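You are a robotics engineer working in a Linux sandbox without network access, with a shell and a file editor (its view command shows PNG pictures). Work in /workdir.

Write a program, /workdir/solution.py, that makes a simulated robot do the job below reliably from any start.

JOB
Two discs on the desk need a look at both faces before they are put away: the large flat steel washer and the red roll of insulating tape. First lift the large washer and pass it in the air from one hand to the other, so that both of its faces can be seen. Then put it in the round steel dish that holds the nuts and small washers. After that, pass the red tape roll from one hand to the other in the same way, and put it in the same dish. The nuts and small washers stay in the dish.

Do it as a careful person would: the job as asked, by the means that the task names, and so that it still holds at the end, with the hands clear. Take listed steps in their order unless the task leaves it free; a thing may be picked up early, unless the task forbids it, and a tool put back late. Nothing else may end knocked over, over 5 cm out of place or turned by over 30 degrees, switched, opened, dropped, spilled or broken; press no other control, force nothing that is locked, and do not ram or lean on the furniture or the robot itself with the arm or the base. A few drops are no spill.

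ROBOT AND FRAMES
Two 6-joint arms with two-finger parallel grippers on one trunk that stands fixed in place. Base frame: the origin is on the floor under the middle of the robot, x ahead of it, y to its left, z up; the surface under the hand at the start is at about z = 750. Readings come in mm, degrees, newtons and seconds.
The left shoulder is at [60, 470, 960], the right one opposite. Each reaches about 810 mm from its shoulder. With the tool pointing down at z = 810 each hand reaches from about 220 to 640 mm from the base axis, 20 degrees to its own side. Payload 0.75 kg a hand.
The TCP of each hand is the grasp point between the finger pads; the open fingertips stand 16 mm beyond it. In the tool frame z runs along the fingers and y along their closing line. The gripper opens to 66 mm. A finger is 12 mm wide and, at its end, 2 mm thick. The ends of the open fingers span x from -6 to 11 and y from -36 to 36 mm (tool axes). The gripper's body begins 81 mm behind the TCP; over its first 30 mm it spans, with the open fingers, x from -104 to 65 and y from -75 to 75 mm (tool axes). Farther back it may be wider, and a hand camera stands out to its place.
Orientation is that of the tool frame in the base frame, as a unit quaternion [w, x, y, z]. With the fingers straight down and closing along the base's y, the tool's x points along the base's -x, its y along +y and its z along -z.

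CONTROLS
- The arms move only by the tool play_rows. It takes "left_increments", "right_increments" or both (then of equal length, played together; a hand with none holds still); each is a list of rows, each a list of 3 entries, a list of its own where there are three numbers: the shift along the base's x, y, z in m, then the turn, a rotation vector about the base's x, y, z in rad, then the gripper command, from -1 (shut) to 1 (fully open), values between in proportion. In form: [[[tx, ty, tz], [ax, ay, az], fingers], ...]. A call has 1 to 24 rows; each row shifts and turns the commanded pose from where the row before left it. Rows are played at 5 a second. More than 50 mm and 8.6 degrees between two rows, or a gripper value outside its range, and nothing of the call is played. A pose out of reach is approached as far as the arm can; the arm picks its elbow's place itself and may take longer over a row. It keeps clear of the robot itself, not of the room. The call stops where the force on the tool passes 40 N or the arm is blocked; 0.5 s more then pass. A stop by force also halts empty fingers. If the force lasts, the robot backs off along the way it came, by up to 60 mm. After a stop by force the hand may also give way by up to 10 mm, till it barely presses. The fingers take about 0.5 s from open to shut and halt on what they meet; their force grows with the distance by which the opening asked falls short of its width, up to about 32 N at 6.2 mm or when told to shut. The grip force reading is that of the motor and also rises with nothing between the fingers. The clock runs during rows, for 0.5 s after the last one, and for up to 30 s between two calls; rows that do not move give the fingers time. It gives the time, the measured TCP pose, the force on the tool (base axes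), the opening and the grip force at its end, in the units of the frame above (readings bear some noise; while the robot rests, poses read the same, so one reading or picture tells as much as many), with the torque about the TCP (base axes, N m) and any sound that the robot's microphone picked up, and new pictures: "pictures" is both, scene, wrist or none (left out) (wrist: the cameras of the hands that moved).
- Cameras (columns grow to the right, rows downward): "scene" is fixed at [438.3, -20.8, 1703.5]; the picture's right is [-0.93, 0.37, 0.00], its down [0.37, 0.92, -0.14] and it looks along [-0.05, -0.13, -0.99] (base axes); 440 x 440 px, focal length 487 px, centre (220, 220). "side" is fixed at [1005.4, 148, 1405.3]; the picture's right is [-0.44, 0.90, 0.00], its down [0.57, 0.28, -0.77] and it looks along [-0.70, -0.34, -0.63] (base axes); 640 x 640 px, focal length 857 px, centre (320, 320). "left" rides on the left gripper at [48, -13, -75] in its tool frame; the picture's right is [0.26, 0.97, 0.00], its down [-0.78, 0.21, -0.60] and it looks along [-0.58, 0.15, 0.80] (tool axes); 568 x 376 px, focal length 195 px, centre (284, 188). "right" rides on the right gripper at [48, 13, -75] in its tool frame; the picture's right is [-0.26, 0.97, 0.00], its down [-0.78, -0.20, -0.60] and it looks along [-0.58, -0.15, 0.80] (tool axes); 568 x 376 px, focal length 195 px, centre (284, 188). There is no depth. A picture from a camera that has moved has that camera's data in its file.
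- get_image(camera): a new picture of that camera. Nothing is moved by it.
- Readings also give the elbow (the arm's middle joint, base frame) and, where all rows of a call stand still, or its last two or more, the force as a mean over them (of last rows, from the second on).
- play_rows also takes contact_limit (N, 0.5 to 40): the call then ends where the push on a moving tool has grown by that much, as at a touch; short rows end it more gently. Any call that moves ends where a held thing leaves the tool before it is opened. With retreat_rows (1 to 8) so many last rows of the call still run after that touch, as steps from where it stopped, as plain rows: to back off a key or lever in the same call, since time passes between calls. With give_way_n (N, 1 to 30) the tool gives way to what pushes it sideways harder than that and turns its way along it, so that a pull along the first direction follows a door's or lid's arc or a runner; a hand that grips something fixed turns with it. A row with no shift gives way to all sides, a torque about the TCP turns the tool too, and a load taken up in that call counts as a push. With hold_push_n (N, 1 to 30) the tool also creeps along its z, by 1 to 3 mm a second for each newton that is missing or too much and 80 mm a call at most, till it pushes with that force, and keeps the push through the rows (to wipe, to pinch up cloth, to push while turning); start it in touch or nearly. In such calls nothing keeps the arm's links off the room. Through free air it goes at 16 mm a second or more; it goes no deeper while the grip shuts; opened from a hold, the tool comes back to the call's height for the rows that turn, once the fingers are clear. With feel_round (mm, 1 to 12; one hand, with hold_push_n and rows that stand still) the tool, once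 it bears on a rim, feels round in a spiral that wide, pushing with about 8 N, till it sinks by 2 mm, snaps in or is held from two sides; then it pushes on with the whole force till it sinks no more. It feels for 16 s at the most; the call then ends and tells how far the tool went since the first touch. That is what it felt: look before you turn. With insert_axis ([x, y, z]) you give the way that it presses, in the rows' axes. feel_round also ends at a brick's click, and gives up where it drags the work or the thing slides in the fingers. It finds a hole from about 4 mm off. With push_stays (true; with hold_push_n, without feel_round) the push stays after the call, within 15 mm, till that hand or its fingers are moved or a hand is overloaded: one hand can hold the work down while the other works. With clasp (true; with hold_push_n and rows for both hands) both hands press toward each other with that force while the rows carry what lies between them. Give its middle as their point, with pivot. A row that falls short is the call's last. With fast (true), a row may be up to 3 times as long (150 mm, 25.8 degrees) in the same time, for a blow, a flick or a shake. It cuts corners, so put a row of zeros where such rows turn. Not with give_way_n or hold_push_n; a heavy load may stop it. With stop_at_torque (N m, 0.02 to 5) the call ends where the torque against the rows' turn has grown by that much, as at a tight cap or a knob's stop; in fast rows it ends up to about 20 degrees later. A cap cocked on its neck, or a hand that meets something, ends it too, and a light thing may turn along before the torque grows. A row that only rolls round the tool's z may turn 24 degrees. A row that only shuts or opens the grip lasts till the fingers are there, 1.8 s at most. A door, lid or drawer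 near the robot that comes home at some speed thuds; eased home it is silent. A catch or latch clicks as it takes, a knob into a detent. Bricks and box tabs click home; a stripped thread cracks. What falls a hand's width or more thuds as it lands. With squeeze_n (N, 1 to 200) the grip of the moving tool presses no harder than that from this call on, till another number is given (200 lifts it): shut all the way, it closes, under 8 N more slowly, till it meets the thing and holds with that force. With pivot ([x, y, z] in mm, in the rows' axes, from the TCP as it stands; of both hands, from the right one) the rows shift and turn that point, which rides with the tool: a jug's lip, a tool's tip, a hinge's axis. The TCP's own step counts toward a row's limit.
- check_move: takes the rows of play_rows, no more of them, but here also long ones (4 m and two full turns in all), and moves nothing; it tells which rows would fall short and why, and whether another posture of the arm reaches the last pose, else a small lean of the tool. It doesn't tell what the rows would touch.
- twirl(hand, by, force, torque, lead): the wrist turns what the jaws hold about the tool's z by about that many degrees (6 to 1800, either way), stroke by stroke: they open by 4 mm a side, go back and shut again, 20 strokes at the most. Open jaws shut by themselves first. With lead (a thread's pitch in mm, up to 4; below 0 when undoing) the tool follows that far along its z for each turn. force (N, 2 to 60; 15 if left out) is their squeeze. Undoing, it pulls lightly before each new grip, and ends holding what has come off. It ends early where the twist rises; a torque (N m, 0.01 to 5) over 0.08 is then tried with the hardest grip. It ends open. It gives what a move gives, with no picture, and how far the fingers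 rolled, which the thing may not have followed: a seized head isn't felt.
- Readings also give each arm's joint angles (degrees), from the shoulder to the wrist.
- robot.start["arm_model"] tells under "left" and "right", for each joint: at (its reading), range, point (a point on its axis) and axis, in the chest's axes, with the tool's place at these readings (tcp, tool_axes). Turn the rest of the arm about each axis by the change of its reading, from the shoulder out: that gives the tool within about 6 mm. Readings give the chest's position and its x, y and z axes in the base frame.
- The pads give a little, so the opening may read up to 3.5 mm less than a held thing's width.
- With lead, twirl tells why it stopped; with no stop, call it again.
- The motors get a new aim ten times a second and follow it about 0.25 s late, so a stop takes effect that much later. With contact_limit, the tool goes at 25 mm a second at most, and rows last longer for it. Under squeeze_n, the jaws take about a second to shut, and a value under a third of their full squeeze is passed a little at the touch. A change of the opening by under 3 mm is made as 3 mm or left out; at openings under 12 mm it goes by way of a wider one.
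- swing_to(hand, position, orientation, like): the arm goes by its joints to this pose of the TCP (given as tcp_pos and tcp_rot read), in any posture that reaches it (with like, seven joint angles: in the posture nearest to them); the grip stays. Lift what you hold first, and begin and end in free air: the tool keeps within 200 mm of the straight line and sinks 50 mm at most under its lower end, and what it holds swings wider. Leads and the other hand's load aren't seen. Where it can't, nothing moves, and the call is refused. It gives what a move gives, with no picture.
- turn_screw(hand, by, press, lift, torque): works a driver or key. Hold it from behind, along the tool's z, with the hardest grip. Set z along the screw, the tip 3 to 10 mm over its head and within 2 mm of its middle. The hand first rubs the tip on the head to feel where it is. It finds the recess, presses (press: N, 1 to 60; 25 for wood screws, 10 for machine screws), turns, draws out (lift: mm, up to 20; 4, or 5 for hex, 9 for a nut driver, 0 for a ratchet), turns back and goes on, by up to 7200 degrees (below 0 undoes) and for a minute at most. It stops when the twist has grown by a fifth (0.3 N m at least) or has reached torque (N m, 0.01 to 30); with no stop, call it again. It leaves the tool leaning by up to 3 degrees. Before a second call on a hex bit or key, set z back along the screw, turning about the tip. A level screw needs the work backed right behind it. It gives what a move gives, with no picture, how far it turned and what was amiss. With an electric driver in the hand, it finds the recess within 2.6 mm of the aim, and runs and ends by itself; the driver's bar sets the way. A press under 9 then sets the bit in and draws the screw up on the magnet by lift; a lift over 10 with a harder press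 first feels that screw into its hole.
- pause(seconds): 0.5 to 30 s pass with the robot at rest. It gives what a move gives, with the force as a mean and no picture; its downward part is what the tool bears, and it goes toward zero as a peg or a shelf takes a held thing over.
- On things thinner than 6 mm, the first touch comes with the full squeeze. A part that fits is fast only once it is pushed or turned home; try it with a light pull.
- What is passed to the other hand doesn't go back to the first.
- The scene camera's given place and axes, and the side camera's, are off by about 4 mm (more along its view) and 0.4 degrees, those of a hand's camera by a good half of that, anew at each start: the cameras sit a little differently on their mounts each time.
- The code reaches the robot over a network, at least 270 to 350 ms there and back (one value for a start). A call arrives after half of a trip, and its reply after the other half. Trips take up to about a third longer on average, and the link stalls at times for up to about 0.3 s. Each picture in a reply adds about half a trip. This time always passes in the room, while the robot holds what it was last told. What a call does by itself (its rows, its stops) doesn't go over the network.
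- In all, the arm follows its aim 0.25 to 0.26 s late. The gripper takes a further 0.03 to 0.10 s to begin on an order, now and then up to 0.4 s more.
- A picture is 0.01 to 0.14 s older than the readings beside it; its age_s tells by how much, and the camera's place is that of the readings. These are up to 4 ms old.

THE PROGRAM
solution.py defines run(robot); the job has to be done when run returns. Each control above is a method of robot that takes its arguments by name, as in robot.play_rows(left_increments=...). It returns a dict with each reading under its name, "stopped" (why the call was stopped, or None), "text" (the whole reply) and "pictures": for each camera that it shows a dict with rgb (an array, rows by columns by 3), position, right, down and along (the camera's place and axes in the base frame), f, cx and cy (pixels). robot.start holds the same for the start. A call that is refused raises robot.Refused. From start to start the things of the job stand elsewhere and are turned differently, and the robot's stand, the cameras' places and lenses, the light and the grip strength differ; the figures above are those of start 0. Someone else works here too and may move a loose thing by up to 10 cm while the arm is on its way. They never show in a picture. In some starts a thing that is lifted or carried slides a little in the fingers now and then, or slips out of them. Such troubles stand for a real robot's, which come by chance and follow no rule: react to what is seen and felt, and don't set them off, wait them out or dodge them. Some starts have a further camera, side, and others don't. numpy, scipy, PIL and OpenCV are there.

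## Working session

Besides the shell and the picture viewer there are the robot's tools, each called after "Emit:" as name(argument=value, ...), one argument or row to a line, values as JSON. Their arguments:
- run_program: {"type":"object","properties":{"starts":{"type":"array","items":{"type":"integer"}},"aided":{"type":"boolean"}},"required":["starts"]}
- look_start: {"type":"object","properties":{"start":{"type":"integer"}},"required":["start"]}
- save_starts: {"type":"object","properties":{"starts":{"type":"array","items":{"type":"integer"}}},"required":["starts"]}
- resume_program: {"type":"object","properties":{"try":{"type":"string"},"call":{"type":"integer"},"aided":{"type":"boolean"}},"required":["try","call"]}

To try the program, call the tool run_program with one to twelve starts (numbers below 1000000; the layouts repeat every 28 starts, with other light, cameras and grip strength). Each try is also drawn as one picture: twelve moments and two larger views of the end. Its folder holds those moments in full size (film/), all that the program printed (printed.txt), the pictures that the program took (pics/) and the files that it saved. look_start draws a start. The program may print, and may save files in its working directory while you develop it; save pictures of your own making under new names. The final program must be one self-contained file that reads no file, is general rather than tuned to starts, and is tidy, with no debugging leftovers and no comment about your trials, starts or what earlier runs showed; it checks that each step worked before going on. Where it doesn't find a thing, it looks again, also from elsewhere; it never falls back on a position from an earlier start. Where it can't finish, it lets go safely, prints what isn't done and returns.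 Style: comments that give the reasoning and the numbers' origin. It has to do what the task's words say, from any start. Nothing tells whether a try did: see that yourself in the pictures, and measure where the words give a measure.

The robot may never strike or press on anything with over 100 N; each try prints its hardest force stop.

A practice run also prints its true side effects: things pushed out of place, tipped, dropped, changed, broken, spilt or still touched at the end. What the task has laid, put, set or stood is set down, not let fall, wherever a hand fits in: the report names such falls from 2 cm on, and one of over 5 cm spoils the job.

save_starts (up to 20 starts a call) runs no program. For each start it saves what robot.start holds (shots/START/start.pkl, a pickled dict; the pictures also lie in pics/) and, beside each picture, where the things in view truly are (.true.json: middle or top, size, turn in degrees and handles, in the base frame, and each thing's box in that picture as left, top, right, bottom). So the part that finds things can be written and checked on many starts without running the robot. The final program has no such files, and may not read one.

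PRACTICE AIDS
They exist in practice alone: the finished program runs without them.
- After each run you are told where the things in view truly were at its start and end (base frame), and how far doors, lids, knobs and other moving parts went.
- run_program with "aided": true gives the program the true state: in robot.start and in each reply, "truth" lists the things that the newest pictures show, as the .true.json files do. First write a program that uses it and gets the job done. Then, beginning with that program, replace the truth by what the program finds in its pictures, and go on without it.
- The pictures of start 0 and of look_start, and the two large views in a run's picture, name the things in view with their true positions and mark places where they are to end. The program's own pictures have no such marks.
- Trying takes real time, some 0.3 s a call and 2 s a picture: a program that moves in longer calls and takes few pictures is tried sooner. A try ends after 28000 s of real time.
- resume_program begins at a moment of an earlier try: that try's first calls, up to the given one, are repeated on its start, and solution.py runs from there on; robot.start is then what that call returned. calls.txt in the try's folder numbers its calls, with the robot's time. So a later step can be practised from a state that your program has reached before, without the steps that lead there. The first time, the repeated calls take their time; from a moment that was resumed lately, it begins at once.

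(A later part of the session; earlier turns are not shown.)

```bash
cd /workdir && for r in 118 119 123; do echo $r; grep -v "^    at" runs/018_start$r/dbg.txt | grep -B2 -A8 "TROUBLE stopped" | grep "  tr \|  mo \|search\|TROUBLE" | cut -c1-140; done; echo; for d in runs/01[3-8]*; do awk '/== stow/{n=0;s=1} /== fetch/{s=0} s&&/l dish guess/{getline; n++; if(n==2) printf "%s ", $0}' $d/dbg.txt; done | sed 's/ *at /\n/g' | tr -d '[]' | awk 'NF==5{printf "%.0f(%.0f,%.0f) ", $3-792,$4,$5}'
```

```text
118
  tr r t58 [453.8 -28.4 961.3] err [-1.6 -1.1 -1.4] [-0.3  0.6  1.2] F [-8 -7 -7] w 18.7 q [43 32 68 20 57 36] tilt 30
  tr r t60 [569.4 -93.1 914.8] err [-25.7   5.9   8.8] [ 4.7  4.  -4.1] F [-10  -8  -3] w 0.0 q [37 43 52  4 65  3] tilt 21
!! TROUBLE stopped in row 7 (right hand): the held thing left the tool; the commanded pose is now the measured one | 
  mo r t66 [536.8 -95.5 982.7] err [-1.1  1.5 -5.7] [-0.1  0.4 -0.3] F [-3 -1 -9] w 35.1 q [37 40 48  4 72  4] tilt 20
  search e roll 440 [ 328. -100.  769.] 0.187
  search l dish 440 [576. -72. 792.] 0.134
  search washer 440 [764. 360. 754.] 0.005
  search washer 640 [ 712. -466.  754.] 0.012
119
  tr r t64 [451.1  14.5 983.2] err [-0.2  3.   0.4] [-2.8 -0.7 -0.8] F [6 7 4] w 0.0 q [48 40 49 10 66 49] tilt 28
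!! TROUBLE stopped in row 16 (right hand): the held thing left the tool; the commanded pose is now the measured one | 
  mo r t68 [ 445.5    4.2 1041.8] err [-8.1 -6.8 -7.3] [-0.8  0.5  0. ] F [  0  -1 -10] w 35.0 q [48 34 48 10 72 50] tilt 27
  search e roll 440 [386.  84. 769.] 0.209
  search l dish 440 [554. 114. 792.] 0.165
  search washer 440 [424.  32. 754.] 0.164
!! TROUBLE stopped in row 1 (right hand): the force on the tool passed its limit at 40 N (the readings are from after the stop); the command
  mo r t117 [392.6   1.1 911. ] err [-3.1 -5.9 -9. ] [-0.8  0.5 -0.4] F [ -3  -2 -10] w 18.6 q [ 52  47  46   6  84 -47] tilt 7
  tr r t121 [451.1  14.5 983.2] err [-0.6  2.  -7.2] [-4.4  0.2 -0.8] F [10 12 -3] w 18.6 q [48 41 47 10 68 49] tilt 26
  tr r t125 [ 451.1  -15.6 1007.4] err [-43.9  36.9   6.5] [-8.2  3.6 15. ] F [-2 -2 -1] w 0.0 q [ 38  33  88 106  61 -30] tilt 88
!! TROUBLE stopped in row 14 (right hand): the held thing left the tool; the commanded pose is now the measured one | 
  mo r t129 [ 413.6  -38.2 1016.5] err [-0.5  1.1 -4.1] [-0.4  0.9 -0.1] F [15 11 -6] w 35.0 q [ 32  29  96 103  68 -32] tilt 87
  search e roll 440 [388.  82. 769.] 0.076
  search l dish 440 [554. 114. 792.] 0.165
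  search washer 440 [356. 108. 754.] 0.127
123
  mo l t23 [428.6  34.  796.8] err [ -3.2   5.7 -17.7] [1.4 1.2 0.3] F [-1  0 -9] w 18.6 q [ 49  56  53   1  71 -14] tilt 1
  mo l t25 [425.4  39.7 911. ] err [-4.3  6.4  4.3] [-0.3 -0.3 -0.2] F [ 1 -2  0] w 0.0 q [ 49  46  46   1  88 -15] tilt 1
!! TROUBLE stopped in row 6 (left hand): the held thing left the tool; the commanded pose is now the measured one | 
  mo l t29 [421.   46.2 975.8] err [-17.   19.9  -9. ] [ 0.8  0.7 -0.1] F [ 10 -12  -3] w 35.0 q [ 49  39  49   1  93 -15] tilt 1
  search e roll 440 [ 478. -104.  769.] 0.166
  search l dish 440 [622. -66. 792.] 0.151
  search washer 440 [436. 110. 754.] 0.202
  tr r t190 [478.3 -49.1 949.6] err [ 0.1 -1.5 -1.2] [-0.2  0.6  1.1] F [-3 -2 -2] w 0.0 q [41 30 74 17 48 35] tilt 32
!! TROUBLE stopped in row 16 (right hand): the held thing left the tool; the commanded pose is now the measured one | 
  mo r t194 [ 471.3  -65.7 1006.1] err [ 1.2  1.2 -3.8] [-0.6  0.4  0.4] F [ 0  2 -7] w 35.0 q [40 26 70 16 56 37] tilt 32
  search l dish 440 [622. -66. 792.] 0.151
  search e roll 440 [458.   0. 769.] 0.165
  tr r t204 [451.3 -27.8 911.4] err [ -0.1  -1.6 -10.9] [-1.1  0.5  0.3] F [-15 -19  -2] w 35.0 q [51 45 52 -8 72 32] tilt 13

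1(-1,-1) 2(-2,-1) 0(-2,-3) 1(-2,-4) 3(-1,-2) 4(-0,-2) 1(-2,-3) 0(-2,-3) 0(-4,5) 0(-3,5) 3(1,2) 4(1,2) -1(-2,-2) -1(-2,-2) 2(3,-1) 5(2,4) -0(-1,-3) -1(-1,-4) 1(-1,-0) 1(-1,-1) 1(3,-2) 2(-4,-1) 3(-0,-2) 3(-0,-2) 0(-2,-4) 1(-3,-3) 5(-1,-2) 5(-1,-2) 2(2,2) 2(2,3) 1(2,-0) -2(-3,3) 1(-4,6) 1(-1,2) 1(-0,2) -4(2,1) -3(3,1) 3(1,-1) 3(1,-2) 8(0,-3) -0(-2,-3) 
```

View /workdir/runs/018_start119/film.png

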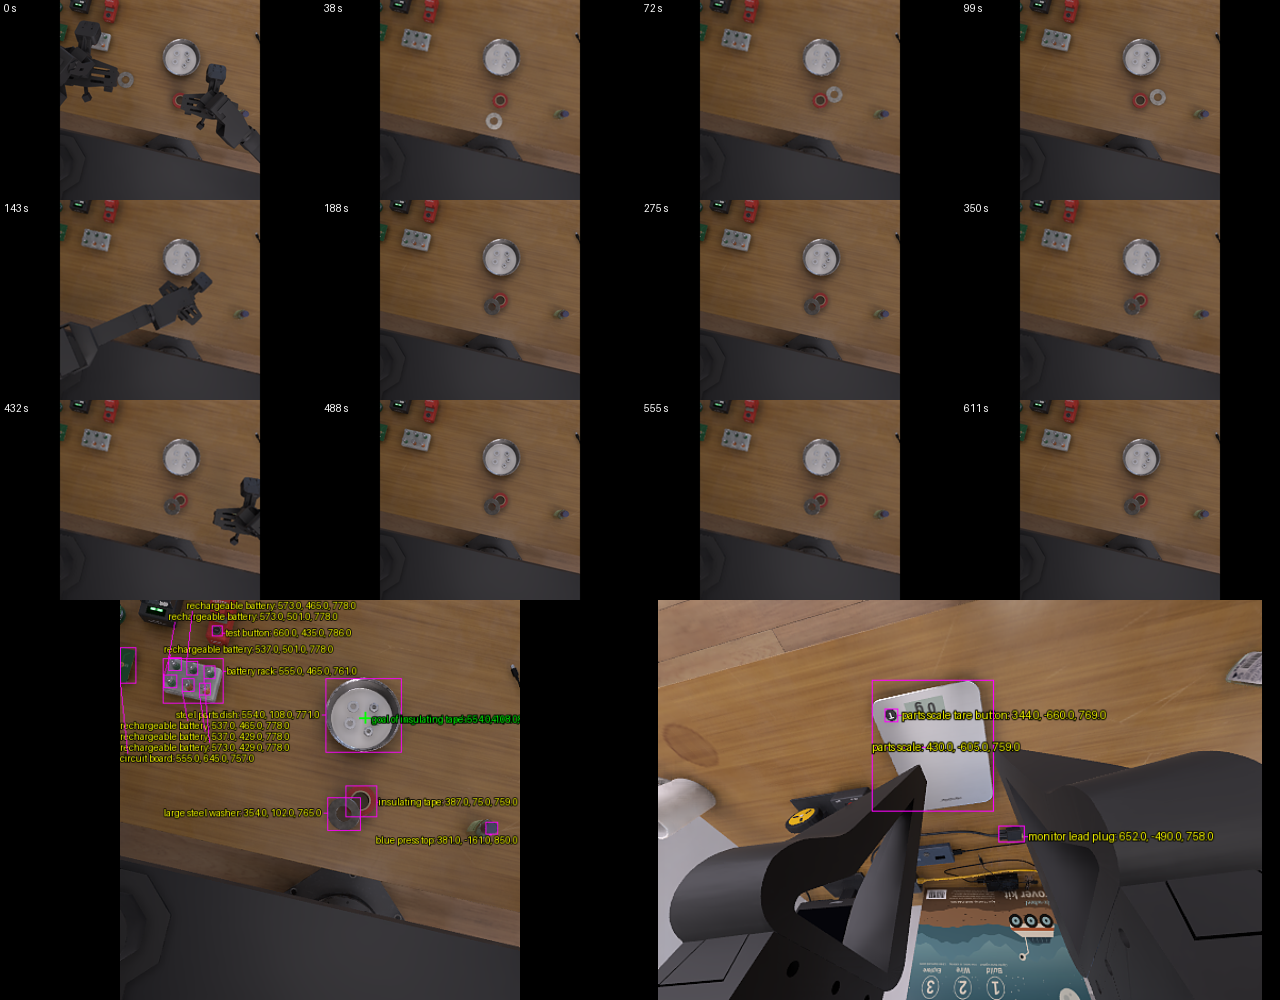

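```bash
cd /workdir && ls && wc -l src/*.py && cat src/10_geom.py src/20_vis.py
```

```text
base.py
chk.py
chk2.py
corners.npy
dev.py
devrig.py
e1.py
e2.py
hooks.py
kin.py
lay.py
mk.sh
mont.py
pics
reloc.py
runs
shots
showfull.py
showloc.py
sm.sh
solution.py
src
st.py
start0
t.py
t1.py
t2.py
v
   68 src/10_geom.py
  105 src/20_vis.py
  200 src/25_hand.py
  206 src/30_arm.py
  174 src/40_plan.py
  301 src/50_skills.py
  250 src/60_job.py
 1304 total
from collections import namedtuple

import cv2
import numpy as np
from scipy.ndimage import map_coordinates
from scipy.optimize import least_squares
from scipy.spatial.transform import Rotation

# ---------------------------------------------------------------- the things
# Lengths are in mm and angles in degrees throughout.
DESK = 750.0
UP = np.array([0.0, 0.0, 1.0])

Disc = namedtuple("Disc", "name outer hole thick")      # two radii and the thickness
WASHER = Disc("large washer", 33.5, 15.5, 4.0)
TAPE = Disc("red tape roll", 31.0, 16.8, 19.0)
DISH = Disc("steel dish", 74.0, 0.0, 42.0)
CHAMFER = 0.6           # of the washer's edges
CORE = 20.6             # outer radius of the tape's card core
DISH_DEPTH = 28.0       # from its rim to its floor


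# ------------------------------------------------------------------ geometry
def unit(v):
    v = np.asarray(v, float)
    return v / np.linalg.norm(v)


def turn(axis, degrees):
    return Rotation.from_rotvec(unit(axis) * np.radians(degrees)).as_matrix()


def rotvec(matrix):
    return Rotation.from_matrix(matrix).as_rotvec()


def angle(a, b):
    return np.degrees(np.arccos(np.clip(unit(a) @ unit(b), -1, 1)))


def least_turn(a, b):
    """The smallest rotation that takes direction a to direction b."""
    axis = np.cross(a, b)
    return turn(axis, angle(a, b)) if np.linalg.norm(axis) > 1e-9 else np.eye(3)


def plane_axes(normal):
    """Two unit vectors in the plane; for a level one, the base's x and y."""
    u = unit(np.cross([0.0, 1.0, 0.0] if abs(normal[1]) < 0.9 else UP, normal))
    return u, np.cross(normal, u)


def circle(centre, normal, radius, count):
    """Points on a circle, and the outward direction at each."""
    u, v = plane_axes(normal)
    t = np.linspace(0, 2 * np.pi, count, endpoint=False)[:, None]
    out = np.cos(t) * u + np.sin(t) * v
    return centre + radius * out, out


def hull(disc, centre, normal, margin=0.0):
    """Points round both faces of a disc; centre and normal are those of one face."""
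    face = circle(centre, normal, disc.outer + margin, 24)[0]
    return np.vstack([face, face - disc.thick * normal])


X, Y, Z = np.eye(3)
DOWN = np.diag([-1.0, 1.0, -1.0])   # the tool's axes with the fingers straight down
# ------------------------------------------------------------------- pictures
class View:
    """One picture with its pinhole camera, in the base's or a tool's frame."""

    def __init__(self, picture, position=None, axes=None):
        self.position = np.array(picture["position"] if position is None else position, float)
        self.axes = (np.column_stack([picture[k] for k in ("right", "down", "along")])
                     if axes is None else axes)
        self.f = picture["f"]
        self.centre = np.array([picture["cx"], picture["cy"]])
        # A slight blur evens out the grain. Colour shares don't depend on the
        # exposure; the 20 added keeps them quiet in the black parts.
        self.rgb = cv2.GaussianBlur(picture["rgb"].astype(np.float32), (0, 0), 0.7)
        r, g, b = self.rgb.transpose(2, 0, 1)
        total = r + g + b + 20
        self.light = np.log(total)
        self.warm = (r - b) / total     # wood about 0.25, steel about 0
        self.red = (r - g) / total      # tape about 0.35, wood about 0.12
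        # Shares shift a blurred edge toward its darker side; this one doesn't.
        self.red_edge = (r - 1.35 * g) / cv2.GaussianBlur(total, (0, 0), 6)
        self.free = np.ones(r.shape, np.float32)    # 0 where a finger hides the view

    def project(self, points):
        c = (np.asarray(points) - self.position) @ self.axes
        return self.centre + self.f * c[..., :2] / np.maximum(c[..., 2:], 1e-3)

    def on_level(self, pixels, z):
        """Where the rays through these pixels meet a level plane."""
        rays = np.column_stack([(pixels - self.centre) / self.f, np.ones(len(pixels))]) @ self.axes.T
        return self.position + rays * (z - self.position[2]) / rays[:, 2:]

    def sample(self, image, pixels, outside=np.nan):
        return map_coordinates(image, [pixels[..., 1] - 0.5, pixels[..., 0] - 0.5],
                               order=1, cval=outside)

    def shows(self, pixels):
        return self.sample(self.free, pixels, 0.0) > 0.99

    def hide(self, points):
        """Leave out the part of the picture that a convex thing covers."""
        hull = cv2.convexHull(np.round(self.project(points) - 0.5).astype(np.int32))
        cv2.fillConvexPoly(self.free, hull, 0.0)

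    def flatten(self, image, points):
        """The image's values at points in space; NaN where they can't be seen."""
        pixels = self.project(points)
        return np.where(self.shows(pixels), self.sample(image, pixels), np.nan).astype(np.float32)


CELL = 2.0      # of a search grid; about one pixel of the scene camera


def grid(centre, normal, half_u, half_v):
    u, v = plane_axes(normal)
    a = np.arange(-half_u, half_u + 1, CELL)[:, None, None]
    b = np.arange(-half_v, half_v + 1, CELL)[None, :, None]
    return centre + a * u + b * v


def sector_means(flat, r_from, r_to, sectors=12):
    """Around every cell, the mean in each sector of a band (NaN if mostly hidden)."""
    n = int(np.ceil(r_to / CELL))
    a, b = np.mgrid[-n:n + 1, -n:n + 1] * CELL
    band = (np.hypot(a, b) >= r_from) & (np.hypot(a, b) <= r_to)
    index = ((np.arctan2(b, a) / (2 * np.pi) + 0.5) * sectors).astype(int) % sectors
    seen, values = np.isfinite(flat).astype(np.float32), np.nan_to_num(flat)
    means = []
    for k in range(sectors):
        kernel = (band & (index == k)).astype(np.float32)
        kernel /= kernel.sum()
        share = cv2.filter2D(seen, -1, kernel, borderType=cv2.BORDER_CONSTANT)
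        total = cv2.filter2D(values, -1, kernel, borderType=cv2.BORDER_CONSTANT)
        means.append(np.where(share > 0.6, total / np.maximum(share, 0.6), np.nan))
    return np.array(means)


def all_round(contrast, least=6):
    """Mean of the weaker half of the visible sectors: only a round thing scores."""
    count = np.isfinite(contrast).sum(0)
    ordered = np.sort(np.nan_to_num(contrast, nan=9.0), axis=0)
    weak = np.arange(len(contrast))[:, None, None] < (count + 1) // 2
    return np.where(count >= least, (ordered * weak).sum(0) / np.maximum(weak.sum(0), 1), -1.0)


def search(view, thing, points, not_near=()):
    """Where on a grid of points the thing's upper face fits best, and how well."""
    if thing is WASHER:         # a grey band, with wood both inside and outside
        flat = view.flatten(view.warm, points)
        band = sector_means(flat, 19, 30)
        contrast = np.minimum(sector_means(flat, 37, 44) - band,
                              1.5 * (sector_means(flat, 0, 11, 1) - band))
    elif thing is TAPE:         # a red band; its red side may show outside the face
        flat = view.flatten(view.red, points)
        contrast = sector_means(flat, 22, 29) - np.fmax(
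            sector_means(flat, 8, 16),
            0.25 * sector_means(flat, 33, 38) + 0.75 * sector_means(flat, 44, 50))
    else:                       # the dish: a grey disc on wood
        flat = view.flatten(view.warm, points)
        inside = np.maximum(sector_means(flat, 58, 71), sector_means(flat, 15, 55))
        contrast = sector_means(flat, 77, 88) - inside
    score = all_round(contrast)
    for place in not_near:
        score[np.linalg.norm(points - place, axis=-1) < 25] = -1
    best = np.unravel_index(score.argmax(), score.shape)
    return points[best], score[best]
```

```bash
cd /workdir && cat src/25_hand.py src/30_arm.py
```

```text
# ------------------------------------------------------- the cameras on the hands
# A fingertip's outline in the tool frame, as the hand camera shows it: the two
# corners of its end, and the slopes of the two edges that run back from them.
TIP_Z = 16.0
TIP_CORNERS_X = (8.6, -1.6)
TIP_X = float(np.mean(TIP_CORNERS_X))
NEAR_EDGE, FAR_EDGE = np.array([0.22, 0.387, -1.0]), np.array([-0.343, 0.089, -1.0])


def finger_outline(side, opening, length):
    mirror = np.array([1.0, side, 1.0])
    near, far = (np.array([x, opening / 2, TIP_Z]) for x in TIP_CORNERS_X)
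    return np.array([near + length * NEAR_EDGE, near, far, far + length * FAR_EDGE]) * mirror


def outline_points(view, side, opening):
    """Pixels along a finger's outline, and the outward direction at each."""
    corners = view.project(finger_outline(side, opening, 22.0))
    share = np.linspace(0.15, 0.85, 10)[:, None]
    pixels, normals = [], []
    for a, b in zip(corners[:-1], corners[1:]):
        normal = unit([b[1] - a[1], a[0] - b[0]])
        normal *= np.sign(normal @ (a - corners.mean(0)))
        pixels.append(a + share * (b - a))
        normals.append(np.tile(normal, (len(share), 1)))
    return np.vstack(pixels), np.vstack(normals)


def find_mount(view, opening):
    """The camera's true place on the tool, from where it shows the open fingertips.

    A mount is off by about 2 mm, which would go straight into every aim.
    Returns None if the black fingers don't stand out from what is behind them.
    """
    given, bright = view.position.copy(), view.rgb[..., 0]
    shifts = np.stack(np.meshgrid(*[np.arange(-18, 19)] * 2), -1).reshape(-1, 1, 2)
    steps = np.arange(-3, 3.01, 0.25)
    edges = []
    for side in (-1, 1):
        pixels, normals = outline_points(view, side, opening)
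        rise = (view.sample(bright, pixels + shifts + 1.5 * normals)
                - view.sample(bright, pixels + shifts - 1.5 * normals))
        pixels = pixels + shifts[np.clip(rise, -30, 30).mean(1).argmax()]
        profile = view.sample(bright, pixels[:, None] + steps[:, None] * normals[:, None])
        weight = np.clip(np.gradient(profile, axis=1), 0, None) ** 4 + 1e-9
        edges.append(pixels + (weight @ steps / weight.sum(1))[:, None] * normals)

    def misses(offset):
        view.position = given + offset
        found = [outline_points(view, side, opening) for side in (-1, 1)]
        return np.concatenate([((e - p) * n).sum(1) for e, (p, n) in zip(edges, found)])

    fit = least_squares(misses, np.zeros(3), loss="cauchy", f_scale=0.5)
    view.position = given
    good = np.mean(abs(fit.fun) < 0.8) > 0.8 and np.linalg.norm(fit.x) < 10
    return given + fit.x if good else None


def hide_fingers(view, opening):
    height, width = view.free.shape
    for side in (-1, 1):
        outline = view.project(finger_outline(side, opening, 50.0))
        ends = [outline[k] + 400 * unit(outline[k] - outline[j]) for k, j in ((3, 2), (0, 1))]
        corner = [width / 2 + side * 2 * width, 3 * height]
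        polygon = np.vstack([outline, ends[0], corner, ends[1]])
        cv2.fillPoly(view.free, [np.round(polygon - 0.5).astype(np.int32)], 0.0)
    view.free = cv2.erode(view.free, np.ones((3, 3), np.uint8))


# ------------------------------------------------------------ the pose of a disc
# centre and normal are those of the face toward the camera; share is the part
# of the disc's outline, as far as it is in view, that the picture bears out.
Fit = namedtuple("Fit", "centre normal share count")
RAYS = 72       # points on each of the two circles


def wall_shows(view, disc, centre, normal):
    """For each point of the outer, then the inner circle: is the side wall in view?"""
    out = circle(centre, normal, 1.0, RAYS)[1]
    sideways = out @ (view.position - centre)
    return np.concatenate([sideways > disc.outer, sideways < disc.hole])


def edge_points(disc, centre, normal, walls):
    """The edges that a disc shows (edges x points x 3), and the way off its face."""
    if disc is DISH:    # only its rim
        points, away = circle(centre, normal, disc.outer, 2 * RAYS)
        return points[None], away
    out = circle(centre, normal, 1.0, RAYS)[1]
    away, outer = np.vstack([out, -out]), np.repeat([True, False], RAYS)
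    if disc is TAPE:    # where the red ends: the side wall is red too, the core is not
        edges = [(np.where(outer, disc.outer, CORE), np.where(outer & walls, disc.thick, 0.0))]
    else:               # the end of the flat face, and the outline beyond chamfer and wall
        radius = np.where(outer, disc.outer, disc.hole)
        edges = [(radius - np.where(outer, CHAMFER, -CHAMFER), np.zeros(2 * RAYS)),
                 (radius, np.where(walls, disc.thick - CHAMFER, CHAMFER))]
    return np.array([centre + r[:, None] * np.vstack([out, out]) - d[:, None] * normal
                     for r, d in edges]), away


def edge_pixels(view, disc, centre, normal, walls):
    points, away = edge_points(disc, centre, normal, walls)
    pixels = view.project(points)
    along = view.project(points[0] + np.cross(normal, away)) - pixels[0]
    across = along[:, ::-1] * [1, -1] / np.linalg.norm(along, axis=1, keepdims=True)
    across *= np.sign(((view.project(points[0] + away) - pixels[0]) * across).sum(1))[:, None]
    return pixels, across


def edge_strength(view, disc, pixels, across, span):
    """How clearly the face ends at these pixels; about 1 for a plain edge."""
    def step(image, half=span):
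        return (view.sample(image, pixels + half * across, 0.0)
                - view.sample(image, pixels - half * across, 0.0))
    if disc is TAPE:
        return np.maximum(-step(view.red_edge), 0) / 0.1 * np.clip(-step(view.red, 3.0) / 0.08, 0, 1)
    if disc is DISH:    # its polished rim is full of bright and dark lines, but all are grey
        return np.maximum(step(view.warm), 0) / 0.1
    # Steel is told from wood by its colour and from the other hand by its brightness.
    return np.hypot(step(view.light) / 0.3, step(view.warm) / 0.1)


def fit_disc(view, disc, centre, normal, lean):
    """Fit the disc's pose to its edges, from a guess good to a few pixels.

    lean is how many degrees the guessed normal may be off.
    """
    u, v = plane_axes(normal)
    state = np.array([*centre, 0.0, 0.0])

    def pose(x):
        return x[:3], unit(normal + np.radians(x[3]) * u + np.radians(x[4]) * v)

    for reach in (7.0, 5.0, 3.5, 2.5, 2.0):
        walls = wall_shows(view, disc, *pose(state))
        pixels, across = edge_pixels(view, disc, *pose(state), walls)
        middle = pixels.mean(0)
        steps = np.arange(-reach - 2, reach + 2.01, 0.25)
        line = middle[:, None] + steps[:, None] * across[:, None]
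        strength = edge_strength(view, disc, line, across[:, None], 1.0)
        peak = np.zeros(strength.shape, bool)
        peak[:, 1:-1] = (strength[:, 1:-1] > strength[:, :-2]) & (strength[:, 1:-1] >= strength[:, 2:])
        peak &= strength > np.maximum(0.4 * strength.max(1, keepdims=True), 0.25)
        peak &= view.shows(line + 1.5 * across[:, None]) & view.shows(line - 1.5 * across[:, None])
        # Each edge takes the nearest peak; a peak that two edges want goes to the nearer.
        expected = ((pixels - middle) * across).sum(2)
        gaps = np.where(peak, abs(steps - expected[..., None]), np.inf)
        found, gap = steps[gaps.argmin(2)], gaps.min(2)
        in_view = view.shows(middle + 2 * across) & view.shows(middle - 2 * across)
        used = in_view & (gap < reach) & ((found != found[::-1]) | (gap <= gap[::-1]))
        if used.any(0).sum() < 25:
            return Fit(*pose(state), 0.0, 0)

        def misses(x):
            model = view.project(edge_points(disc, *pose(x), walls)[0])
            return found - ((model - middle) * across).sum(2)

        state = least_squares(lambda x: np.concatenate([misses(x)[used], x[3:] / lean]),
                              state, loss="cauchy", f_scale=reach / 4, max_nfev=30).x
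    # The dish is about 1 mm out of round, which is up to two pixels.
    count = int((used & (abs(misses(state)) < (2.0 if disc is DISH else 1.0))).any(0).sum())
    return Fit(*pose(state), count / in_view.sum(), count)


def guesses(view, disc, centre, normal, spread):
    """The three places within spread of a guess at which the disc's edges fit best."""
    ray = unit(centre - view.position)
    two_pixels = 2.0 * np.linalg.norm(centre - view.position) / view.f
    side = np.arange(-spread, spread + 0.01, two_pixels)
    u, v = plane_axes(normal)
    lateral = (side[:, None, None] * u + side[None, :, None] * v).reshape(-1, 3)
    places, scores = [], []
    for depth in np.arange(-2, 3) * min(spread / 2.5, 7.0):
        middle = centre + depth * ray
        walls = wall_shows(view, disc, middle, normal)
        across = edge_pixels(view, disc, middle, normal, walls)[1][::2]
        points = edge_points(disc, middle, normal, walls)[0].mean(0)[::2]
        pixels = view.project(points + lateral[:, None])
        seen = view.shows(pixels + 2 * across) & view.shows(pixels - 2 * across)
        strength = np.minimum(edge_strength(view, disc, pixels, across, 1.8), 1.0) * seen
        places.append(middle + lateral)
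        scores.append(strength.sum(1) / (seen.sum(1) + 15))
    places, scores = np.vstack(places), np.concatenate(scores)
    for _ in range(3):
        place = places[scores.argmax()]
        yield place
        scores[np.linalg.norm(np.cross(places - place, ray), axis=1) < 5] = -1


def locate(view, disc, centre, normal, spread, lean=4.0):
    """The disc's pose if it is within about spread of the guess, else None."""
    best = None
    for place in guesses(view, disc, centre, normal, spread):
        fit = fit_disc(view, disc, place, normal, lean)
        if fit.share > 0.62 and fit.count > 40 and angle(fit.normal, normal) < 3 * lean + 3:
            if best is None or fit.share > best.share:
                best = fit
            if fit.share > 0.9:
                break
    return best
# ------------------------------------------------------------------- the arms
# Link lengths as robot.start["arm_model"] gives them; the left arm mirrors the right.
SIDE = {"left": -1.0, "right": 1.0}
OTHER = {"left": "right", "right": "left"}
UPPER_ARM, FOREARM, WRIST_TO_TCP = np.hypot(300.0, 60.0), 300.0, 199.8
ELBOW_BEND = np.degrees(np.arctan2(60.0, 300.0))
TOOL_AXES = np.array([[0, 0, 1.0], [0, 1.0, 0], [-1.0, 0, 0]])
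FULL_OPENING = 66.0
# From shoulder to wrist. The links add up to 606, but near full stretch the
# joints' friction reads as 40 N at the tool, which stops every move.
REACH = 565.0
# Friction lets each joint trail its command by about this many degrees, either
# way. At the shoulder that is 10 mm at the tool, so every move leads by it.
PLAY = np.array([0.1, 1.0, 0.5, 0.2, 0.25, 0.1])


class Trouble(Exception):
    """A step didn't work; the message says what was seen or felt."""


class NotSeen(Trouble):
    """A hand's camera doesn't show a thing where it was expected."""


def shoulder(hand):
    return np.array([60.0, -470.0 * SIDE[hand], 960.0])


def forward(hand, q):
    s = SIDE[hand]
    waist = turn(Z, s * q[0])
    elbow = shoulder(hand) + UPPER_ARM * waist @ turn(Y, q[1] + ELBOW_BEND) @ Z
    forearm = waist @ turn(Y, q[1] + q[2] - 90)
    axes = forearm @ turn(X, s * q[3]) @ turn(Y, q[4]) @ turn(X, s * q[5]) @ TOOL_AXES
    return elbow + FOREARM * forearm[:, 0] + WRIST_TO_TCP * axes[:, 2], axes


def inverse(hand, position, axes):
    """The six joint angles for a pose, with the elbow up and the wrist bent down."""
    s = SIDE[hand]
    wrist = position - WRIST_TO_TCP * axes[:, 2] - shoulder(hand)
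    far = min(np.linalg.norm(wrist), UPPER_ARM + FOREARM - 0.1)
    rise = np.degrees(np.arccos((UPPER_ARM ** 2 + far ** 2 - FOREARM ** 2) / (2 * UPPER_ARM * far)))
    bend = np.degrees(np.arccos((far ** 2 - UPPER_ARM ** 2 - FOREARM ** 2) / (2 * UPPER_ARM * FOREARM)))
    waist = np.degrees(np.arctan2(wrist[1], wrist[0]))
    q1, q2 = angle(wrist, Z) - rise - ELBOW_BEND, bend + ELBOW_BEND
    rest = (turn(Z, waist) @ turn(Y, q1 + q2 - 90)).T @ axes @ TOOL_AXES.T
    a, b, c = Rotation.from_matrix(rest).as_euler("XYX", degrees=True)
    return np.array([s * waist, q1, q2, s * a, b, s * c])


def pulled_in(hand, position, axes):
    """The position, drawn level toward the shoulder if it overstretches the arm."""
    wrist = position - WRIST_TO_TCP * axes[:, 2] - shoulder(hand)
    level = wrist * [1, 1, 0]
    excess = np.linalg.norm(level) - np.sqrt((REACH + 8) ** 2 - wrist[2] ** 2)
    return position - max(excess, 0.0) * unit(level)


def steps_between(start, end, step, degrees):
    return max(1, int(np.ceil(max(np.linalg.norm(end[0] - start[0]) / step,
                                  np.degrees(np.linalg.norm(rotvec(end[1] @ start[1].T))) / degrees))))


class Arm:
    """One arm: its readings, its moves and its camera."""

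    def __init__(self, rig, hand):
        self.rig, self.hand = rig, hand
        self.lead = np.zeros(6)     # where each command stands within its joint's play
        self.opening = FULL_OPENING  # as last commanded
        position, axes = self.pose
        camera = View(rig.reply["pictures"][hand])
        self.camera_axes = axes.T @ camera.axes
        self.mount = axes.T @ (camera.position - position)
        self.calibrated = False
        self.view()

    @property
    def pose(self):
        w, x, y, z = self.rig.reply[self.hand + "_tcp_rot"]
        return (np.array(self.rig.reply[self.hand + "_tcp_pos"], float),
                Rotation.from_quat([x, y, z, w]).as_matrix())

    @property
    def joints(self):
        return inverse(self.hand, *self.pose)

    @property
    def width(self):
        return self.rig.reply[self.hand + "_grip_width"]

    def holds(self, disc):
        """Are the fingers shut on the disc's wall? The pads give by up to 3.5 mm,
        and a flat pad stands some mm off the wall of the hole."""
        return self.opening == 0 and -4 < self.width - (disc.outer - disc.hole) < 6

    def line(self, position, axes, step=30.0):
        """Joint angles along the straight way to a pose."""
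        start, start_axes = self.pose
        position = pulled_in(self.hand, position, axes)
        count = steps_between(self.pose, (position, axes), step, 6.0)
        swing = rotvec(axes @ start_axes.T)
        poses = [(start + t * (position - start), Rotation.from_rotvec(t * swing).as_matrix() @ start_axes)
                 for t in np.linspace(0, 1, count + 1)[1:]]
        return [inverse(self.hand, pulled_in(self.hand, *pose), pose[1]) for pose in poses]

    def arc(self, position, axes):
        """Joint angles for a long way: all turn evenly, which keeps them within their
        ranges, except that the tool is kept from dipping on the way."""
        position = pulled_in(self.hand, position, axes)
        start, end = self.joints, inverse(self.hand, position, axes)
        count = max(steps_between(self.pose, (position, axes), 35.0, 6.0),
                    int(np.ceil(abs(end - start).max() / 7.0)))
        path = []
        for t in np.linspace(0, 1, count + 1)[1:]:
            place, turned = forward(self.hand, start + t * (end - start))
            place[2] = max(place[2], (1 - t) * self.pose[0][2] + t * position[2])
            path.append(inverse(self.hand, pulled_in(self.hand, place, turned), turned))
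        return path

    def rows(self, path):
        """Rows that take the joints along a path, each led by its play."""
        before = self.joints
        aim = forward(self.hand, before + self.lead)
        grip = 2 * self.opening / FULL_OPENING - 1
        rows = []
        for q in path:
            # A wish of a quarter degree takes up all of the play; noise takes up little.
            self.lead = np.clip(self.lead + 8 * PLAY * (q - before), -PLAY, PLAY)
            new = forward(self.hand, q + self.lead)
            parts = steps_between(aim, new, 48.0, 8.3)      # a row's limits
            rows += [[((new[0] - aim[0]) / (1000 * parts)).tolist(),
                      (rotvec(new[1] @ aim[1].T) / parts).tolist(), grip]] * parts
            before, aim = q, new
        return rows

    def still(self):
        return [[0.0, 0.0, 0.0], [0.0, 0.0, 0.0], 2 * self.opening / FULL_OPENING - 1]

    def move(self, position, axes, step=30.0, look=False, **options):
        self.rig.play({self: self.line(position, axes, step)}, look, **options)

    def shift(self, offset, step=30.0, look=False):
        position, axes = self.pose
        self.move(position + offset, axes, step, look)

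    def travel(self, position, axes, look=False):
        self.rig.play({self: self.arc(position, axes)}, look)

    def press(self, force, seconds=1.2):
        """Creep along the fingers till they push with this force."""
        self.rig.play({self: []}, True, still=round(5 * seconds), hold_push_n=force)

    def fingers(self, opening, look=False):
        self.opening = opening
        self.rig.play({self: []}, look, still=3)

    def view(self):
        """The hand camera's newest picture, in the tool's frame."""
        view = View(self.rig.picture(self.hand), self.mount, self.camera_axes)
        if not self.calibrated and self.width > 30 and self.opening > 30:
            mount = find_mount(view, self.width)
            if mount is not None:
                self.mount = view.position = mount
                self.calibrated = True
        hide_fingers(view, self.width)
        return view

    def view_in_base(self):
        view, (position, axes) = self.view(), self.pose
        view.position, view.axes = position + axes @ view.position, axes @ view.axes
        return view


class Rig:
    """The robot, with its newest readings."""

    def __init__(self, robot):
        self.robot, self.reply = robot, robot.start
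        self.arms = {hand: Arm(self, hand) for hand in SIDE}

    def play(self, paths, look=False, still=1, **options):
        """Play the arms' paths together; the still rows let the soft joints come to rest."""
        rows = {arm: arm.rows(path) for arm, path in paths.items()}
        count = max(len(r) for r in rows.values()) + still
        rows = {arm: r + [arm.still()] * (count - len(r)) for arm, r in rows.items()}
        for first in range(0, count, 24):
            call = {arm.hand + "_increments": r[first:first + 24] for arm, r in rows.items()}
            if look and first + 24 >= count:
                call["pictures"] = "wrist"
            try:
                self.reply = self.robot.play_rows(**call, **options)
            except self.robot.Refused as refusal:
                raise Trouble(f"a move was refused: {refusal}") from refusal
            if self.reply["stopped"]:
                for arm in paths:
                    arm.lead = np.zeros(6)
                raise Trouble(self.reply["stopped"])

    def picture(self, camera):
        """A picture taken since the last move."""
        pictures = self.reply.setdefault("pictures", {})
        if camera not in pictures:
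            pictures[camera] = self.robot.get_image(camera=camera)["pictures"][camera]
        return pictures[camera]
```

```bash
cd /workdir && cat src/40_plan.py
```

```text
# ------------------------------------------------------------------- planning
# Both discs are held by the ring's wall, one finger in the hole: the washer is
# wider than the gripper opens, and the far wall stays free for the other hand.
# A grip's side (+1 or -1) tells which way along the tool's y the disc's centre lies.
TIP = np.array([TIP_X, 0.0, TIP_Z])     # between the fingers' ends, in the tool frame
LEANS = np.array([turn(Y, -degrees) for degrees in range(61)])
# Leaning the tool outward adds reach. At these leans the hand camera still
# clears the desk by 35 mm, and the fingers clear the dish's rim.
PICK_LEAN, DISH_LEAN = 30, 38
# Leaning fingers meet the thin washer with one corner only, so it wants a more upright hand.
GOOD_LEAN = {WASHER: 12, TAPE: PICK_LEAN}
# Boxes round the hand in the tool frame: fingertips, fingers, camera, body.
HAND = np.array([[[-10, -30, -10], [14, 30, 16]], [[-30, -55, -81], [30, 55, -10]],
                 [[25, -38, -81], [70, 38, -58]], [[-104, -75, -200], [65, 75, -81]]], float)
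# Obstacles are rows of x, y, z and the room wanted round that point. It covers the
# errors of hand and camera, and is larger for things that might be tall and tip over.
ROOM_KNOWN, ROOM_CLUTTER = 15.0, 35.0

Stance = namedtuple("Stance", "axes side lean cost")     # axes: of the tool before it leans
Way = namedtuple("Way", "stance end cost")


def mid_wall(disc):
    return (disc.outer + disc.hole) / 2


def upright(hand, point, yaw=0.0):
    """The tool pointing down, its closing line across the arm, then turned by yaw."""
    way = point - shoulder(hand)
    return turn(Z, np.degrees(np.arctan2(way[1], way[0])) + yaw) @ DOWN


def parking(hand):
    """A place for the TCP that is out of the fixed cameras' view of the desk's middle."""
    return np.array([330.0, -540.0 * SIDE[hand], 1020.0])


def lean_for(hand, tip, axes):
    """By how many degrees the tool has to lean outward for its fingertips to reach a point."""
    wrists = tip - LEANS @ (TIP + WRIST_TO_TCP * Z) @ axes.T
    near = np.linalg.norm(wrists - shoulder(hand), axis=1) <= REACH
    return int(near.argmax()) if near.any() else len(LEANS) - 1


def least_lean(hand, point):
    return lean_for(hand, point, upright(hand, point))


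def missing_room(obstacles, tip, axes):
    local = ((obstacles[:, :3] - tip) @ axes + TIP)[:, None]
    outside = np.maximum(np.maximum(HAND[:, 0] - local, local - HAND[:, 1]), 0)
    return (obstacles[:, 3:] - np.linalg.norm(outside, axis=2)).max(initial=0.0)


def rate_stance(hand, disc, centre, axes, side, obstacles):
    """A stance with its cost: 1 for a degree of lean, 2 for a mm of missing room."""
    tip = centre - side * mid_wall(disc) * axes[:, 1] - disc.thick * UP
    lean = lean_for(hand, tip, axes)
    cost = lean + 2 * missing_room(obstacles, tip, axes @ LEANS[lean])
    return Stance(axes, side, lean, cost + 10 * max(lean - PICK_LEAN, 0))


def best_stance(hand, disc, centre, obstacles, to_pass):
    """How best to turn the hand to a disc that lies on the desk.

    For the pass the hand tips toward the other one. With the disc on the side that then
    goes down, the ring hangs on the finger in its hole; the thin washer needs that most.
    """
    def cost(stance):
        hangs = stance.side == -SIDE[hand] or not to_pass
        return stance.cost + (0 if hangs else 40 if disc is WASHER else 10)

    return min((rate_stance(hand, disc, centre, upright(hand, centre, yaw), side, obstacles)
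                for yaw in sorted(range(-90, 91, 15), key=abs) for side in (1, -1)), key=cost)


def best_way(hand, disc, centre, obstacles, least_x):
    """The straight way on which this hand best slides a disc toward the other one.

    The finger in the hole leads and the ring trails, so the way runs along the
    closing line. It keeps beyond least_x, clear of the desk's edge.
    """
    def gap(place):
        return np.linalg.norm(obstacles[:, :2] - place[:2], axis=1).min(initial=999) - disc.outer

    ways = []
    for yaw in range(-90, 91, 6):
        axes = upright(hand, centre, yaw)
        for side in (1, -1):
            stance = rate_stance(hand, disc, centre, axes, side, obstacles)
            worst = stance.cost
            for length in range(10, 330, 10):
                end = centre - side * length * axes[:, 1]
                worst = max(worst, rate_stance(hand, disc, end, axes, side, obstacles).cost)
                if (worst > stance.cost + 25 or end[0] < min(least_x, centre[0])
                        or gap(end) < min(gap(centre), ROOM_KNOWN)):
                    break
                # What is left beyond the other hand's upright reach: 4 mm are a degree of lean.
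                beyond = max(np.linalg.norm((end - shoulder(OTHER[hand]))[:2]) - REACH, 0) / 4
                left = beyond + 3 * max(beyond - GOOD_LEAN[disc] / 2, 0)
                if length >= 30:
                    ways.append(Way(stance, end, left + length / 8 + worst))
    return min(ways, key=lambda way: way.cost, default=None)


def pass_spot(dish, edge, obstacles):
    """Where a disc changes hands: near the middle between the shoulders, high enough for the
    hands' bodies to clear a bottle, and over bare desk well in from the edge, should it slip."""
    def cost(spot):
        gap = min(np.linalg.norm(obstacles[:, :2] - spot[:2], axis=1).min(initial=999),
                  np.linalg.norm((dish - spot)[:2]) - DISH.outer)
        inward = spot[0] - edge
        return (2 * max(70 - gap, 0) + max(200 - inward, 0) + max(110 - inward, 0)
                + abs(spot[0] - 400) / 2 + abs(spot[1]) / 2)

    return min((np.array([x, y, DESK + 235]) for x in range(340, 481, 10) for y in range(-80, 81, 10)),
               key=cost)


def dish_spot(hand, dish, side):
    """Where over the dish the disc's centre goes, and the upright tool's axes there.

    The floor's radius is 55 mm, so a disc may lie 22 mm off the middle. A far dish is
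    filled at its near side; sideways, the disc makes way for the outer finger.
    """
    axes = upright(hand, dish)
    beyond = np.linalg.norm((dish - shoulder(hand))[:2]) - REACH
    return dish + np.clip(beyond / 5, 0, 19) * axes[:, 0] + side * 11 * axes[:, 1], axes


def dish_lean(hand, dish):
    return least_lean(hand, dish_spot(hand, dish, 0)[0] - 20 * UP)


def choose_giver(centre, dish):
    """The hand that lifts a disc. The other one has to reach the dish, as the disc
    may not be passed back; a disc that is too far off is slid nearer instead."""
    def cost(hand):
        pick, place = least_lean(hand, centre), dish_lean(OTHER[hand], dish)
        return min(pick, PICK_LEAN + 10) + place / 2 + 10 * max(place - DISH_LEAN, 0)
    return min(SIDE, key=cost)


def desk_edge(view, inside):
    """The x of the desk's near edge: the first long line across, from an x on the desk."""
    points = grid(np.array([inside - 150, 0.0, DESK]), UP, 120, 300)
    flat = np.array([view.flatten(view.light, points) / 0.3, view.flatten(view.warm, points) / 0.1])
    step = np.ma.masked_invalid(np.linalg.norm(flat[:, 3:] - flat[:, :-3], axis=0))
    # The edge gives 0.5 and more, the wood's grain 0.1.
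    lines = points[3:, 0, 0][np.ma.median(step, axis=1).filled(0) > 0.33]
    return lines.max() if len(lines) else inside - 35


def clutter(view, known, edge):
    """Points that other things on the desk may take up, from the scene camera's picture.

    Any small patch counts that is dark and not wood-coloured; large ones are the robot.
    One picture gives no heights, so a patch counts at all up to 110 mm, a small bottle's.
    """
    for thing, centre in known.items():
        view.hide(hull(thing, centre, UP, 14.0))
    wood = view.warm > 0.1
    odd = ((view.warm < 0.4 * np.median(view.warm[wood]))
           & (view.light < np.median(view.light[wood]) - 0.2) & (view.free > 0))
    odd = cv2.morphologyEx(odd.astype(np.uint8), cv2.MORPH_OPEN, np.ones((2, 2), np.uint8))
    count, labels = cv2.connectedComponents(odd)
    points = [np.empty((0, 3))]
    for label in range(1, count):
        pixels = np.argwhere(labels == label)[:, ::-1] + 0.5
        if len(pixels) < 1500 and view.on_level(pixels, DESK)[:, 0].max() > edge + 8:
            points += [view.on_level(pixels, DESK + height) for height in (20, 50, 80, 110)]
    return np.unique(np.round(np.vstack(points) / 10) * 10, axis=0)
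```

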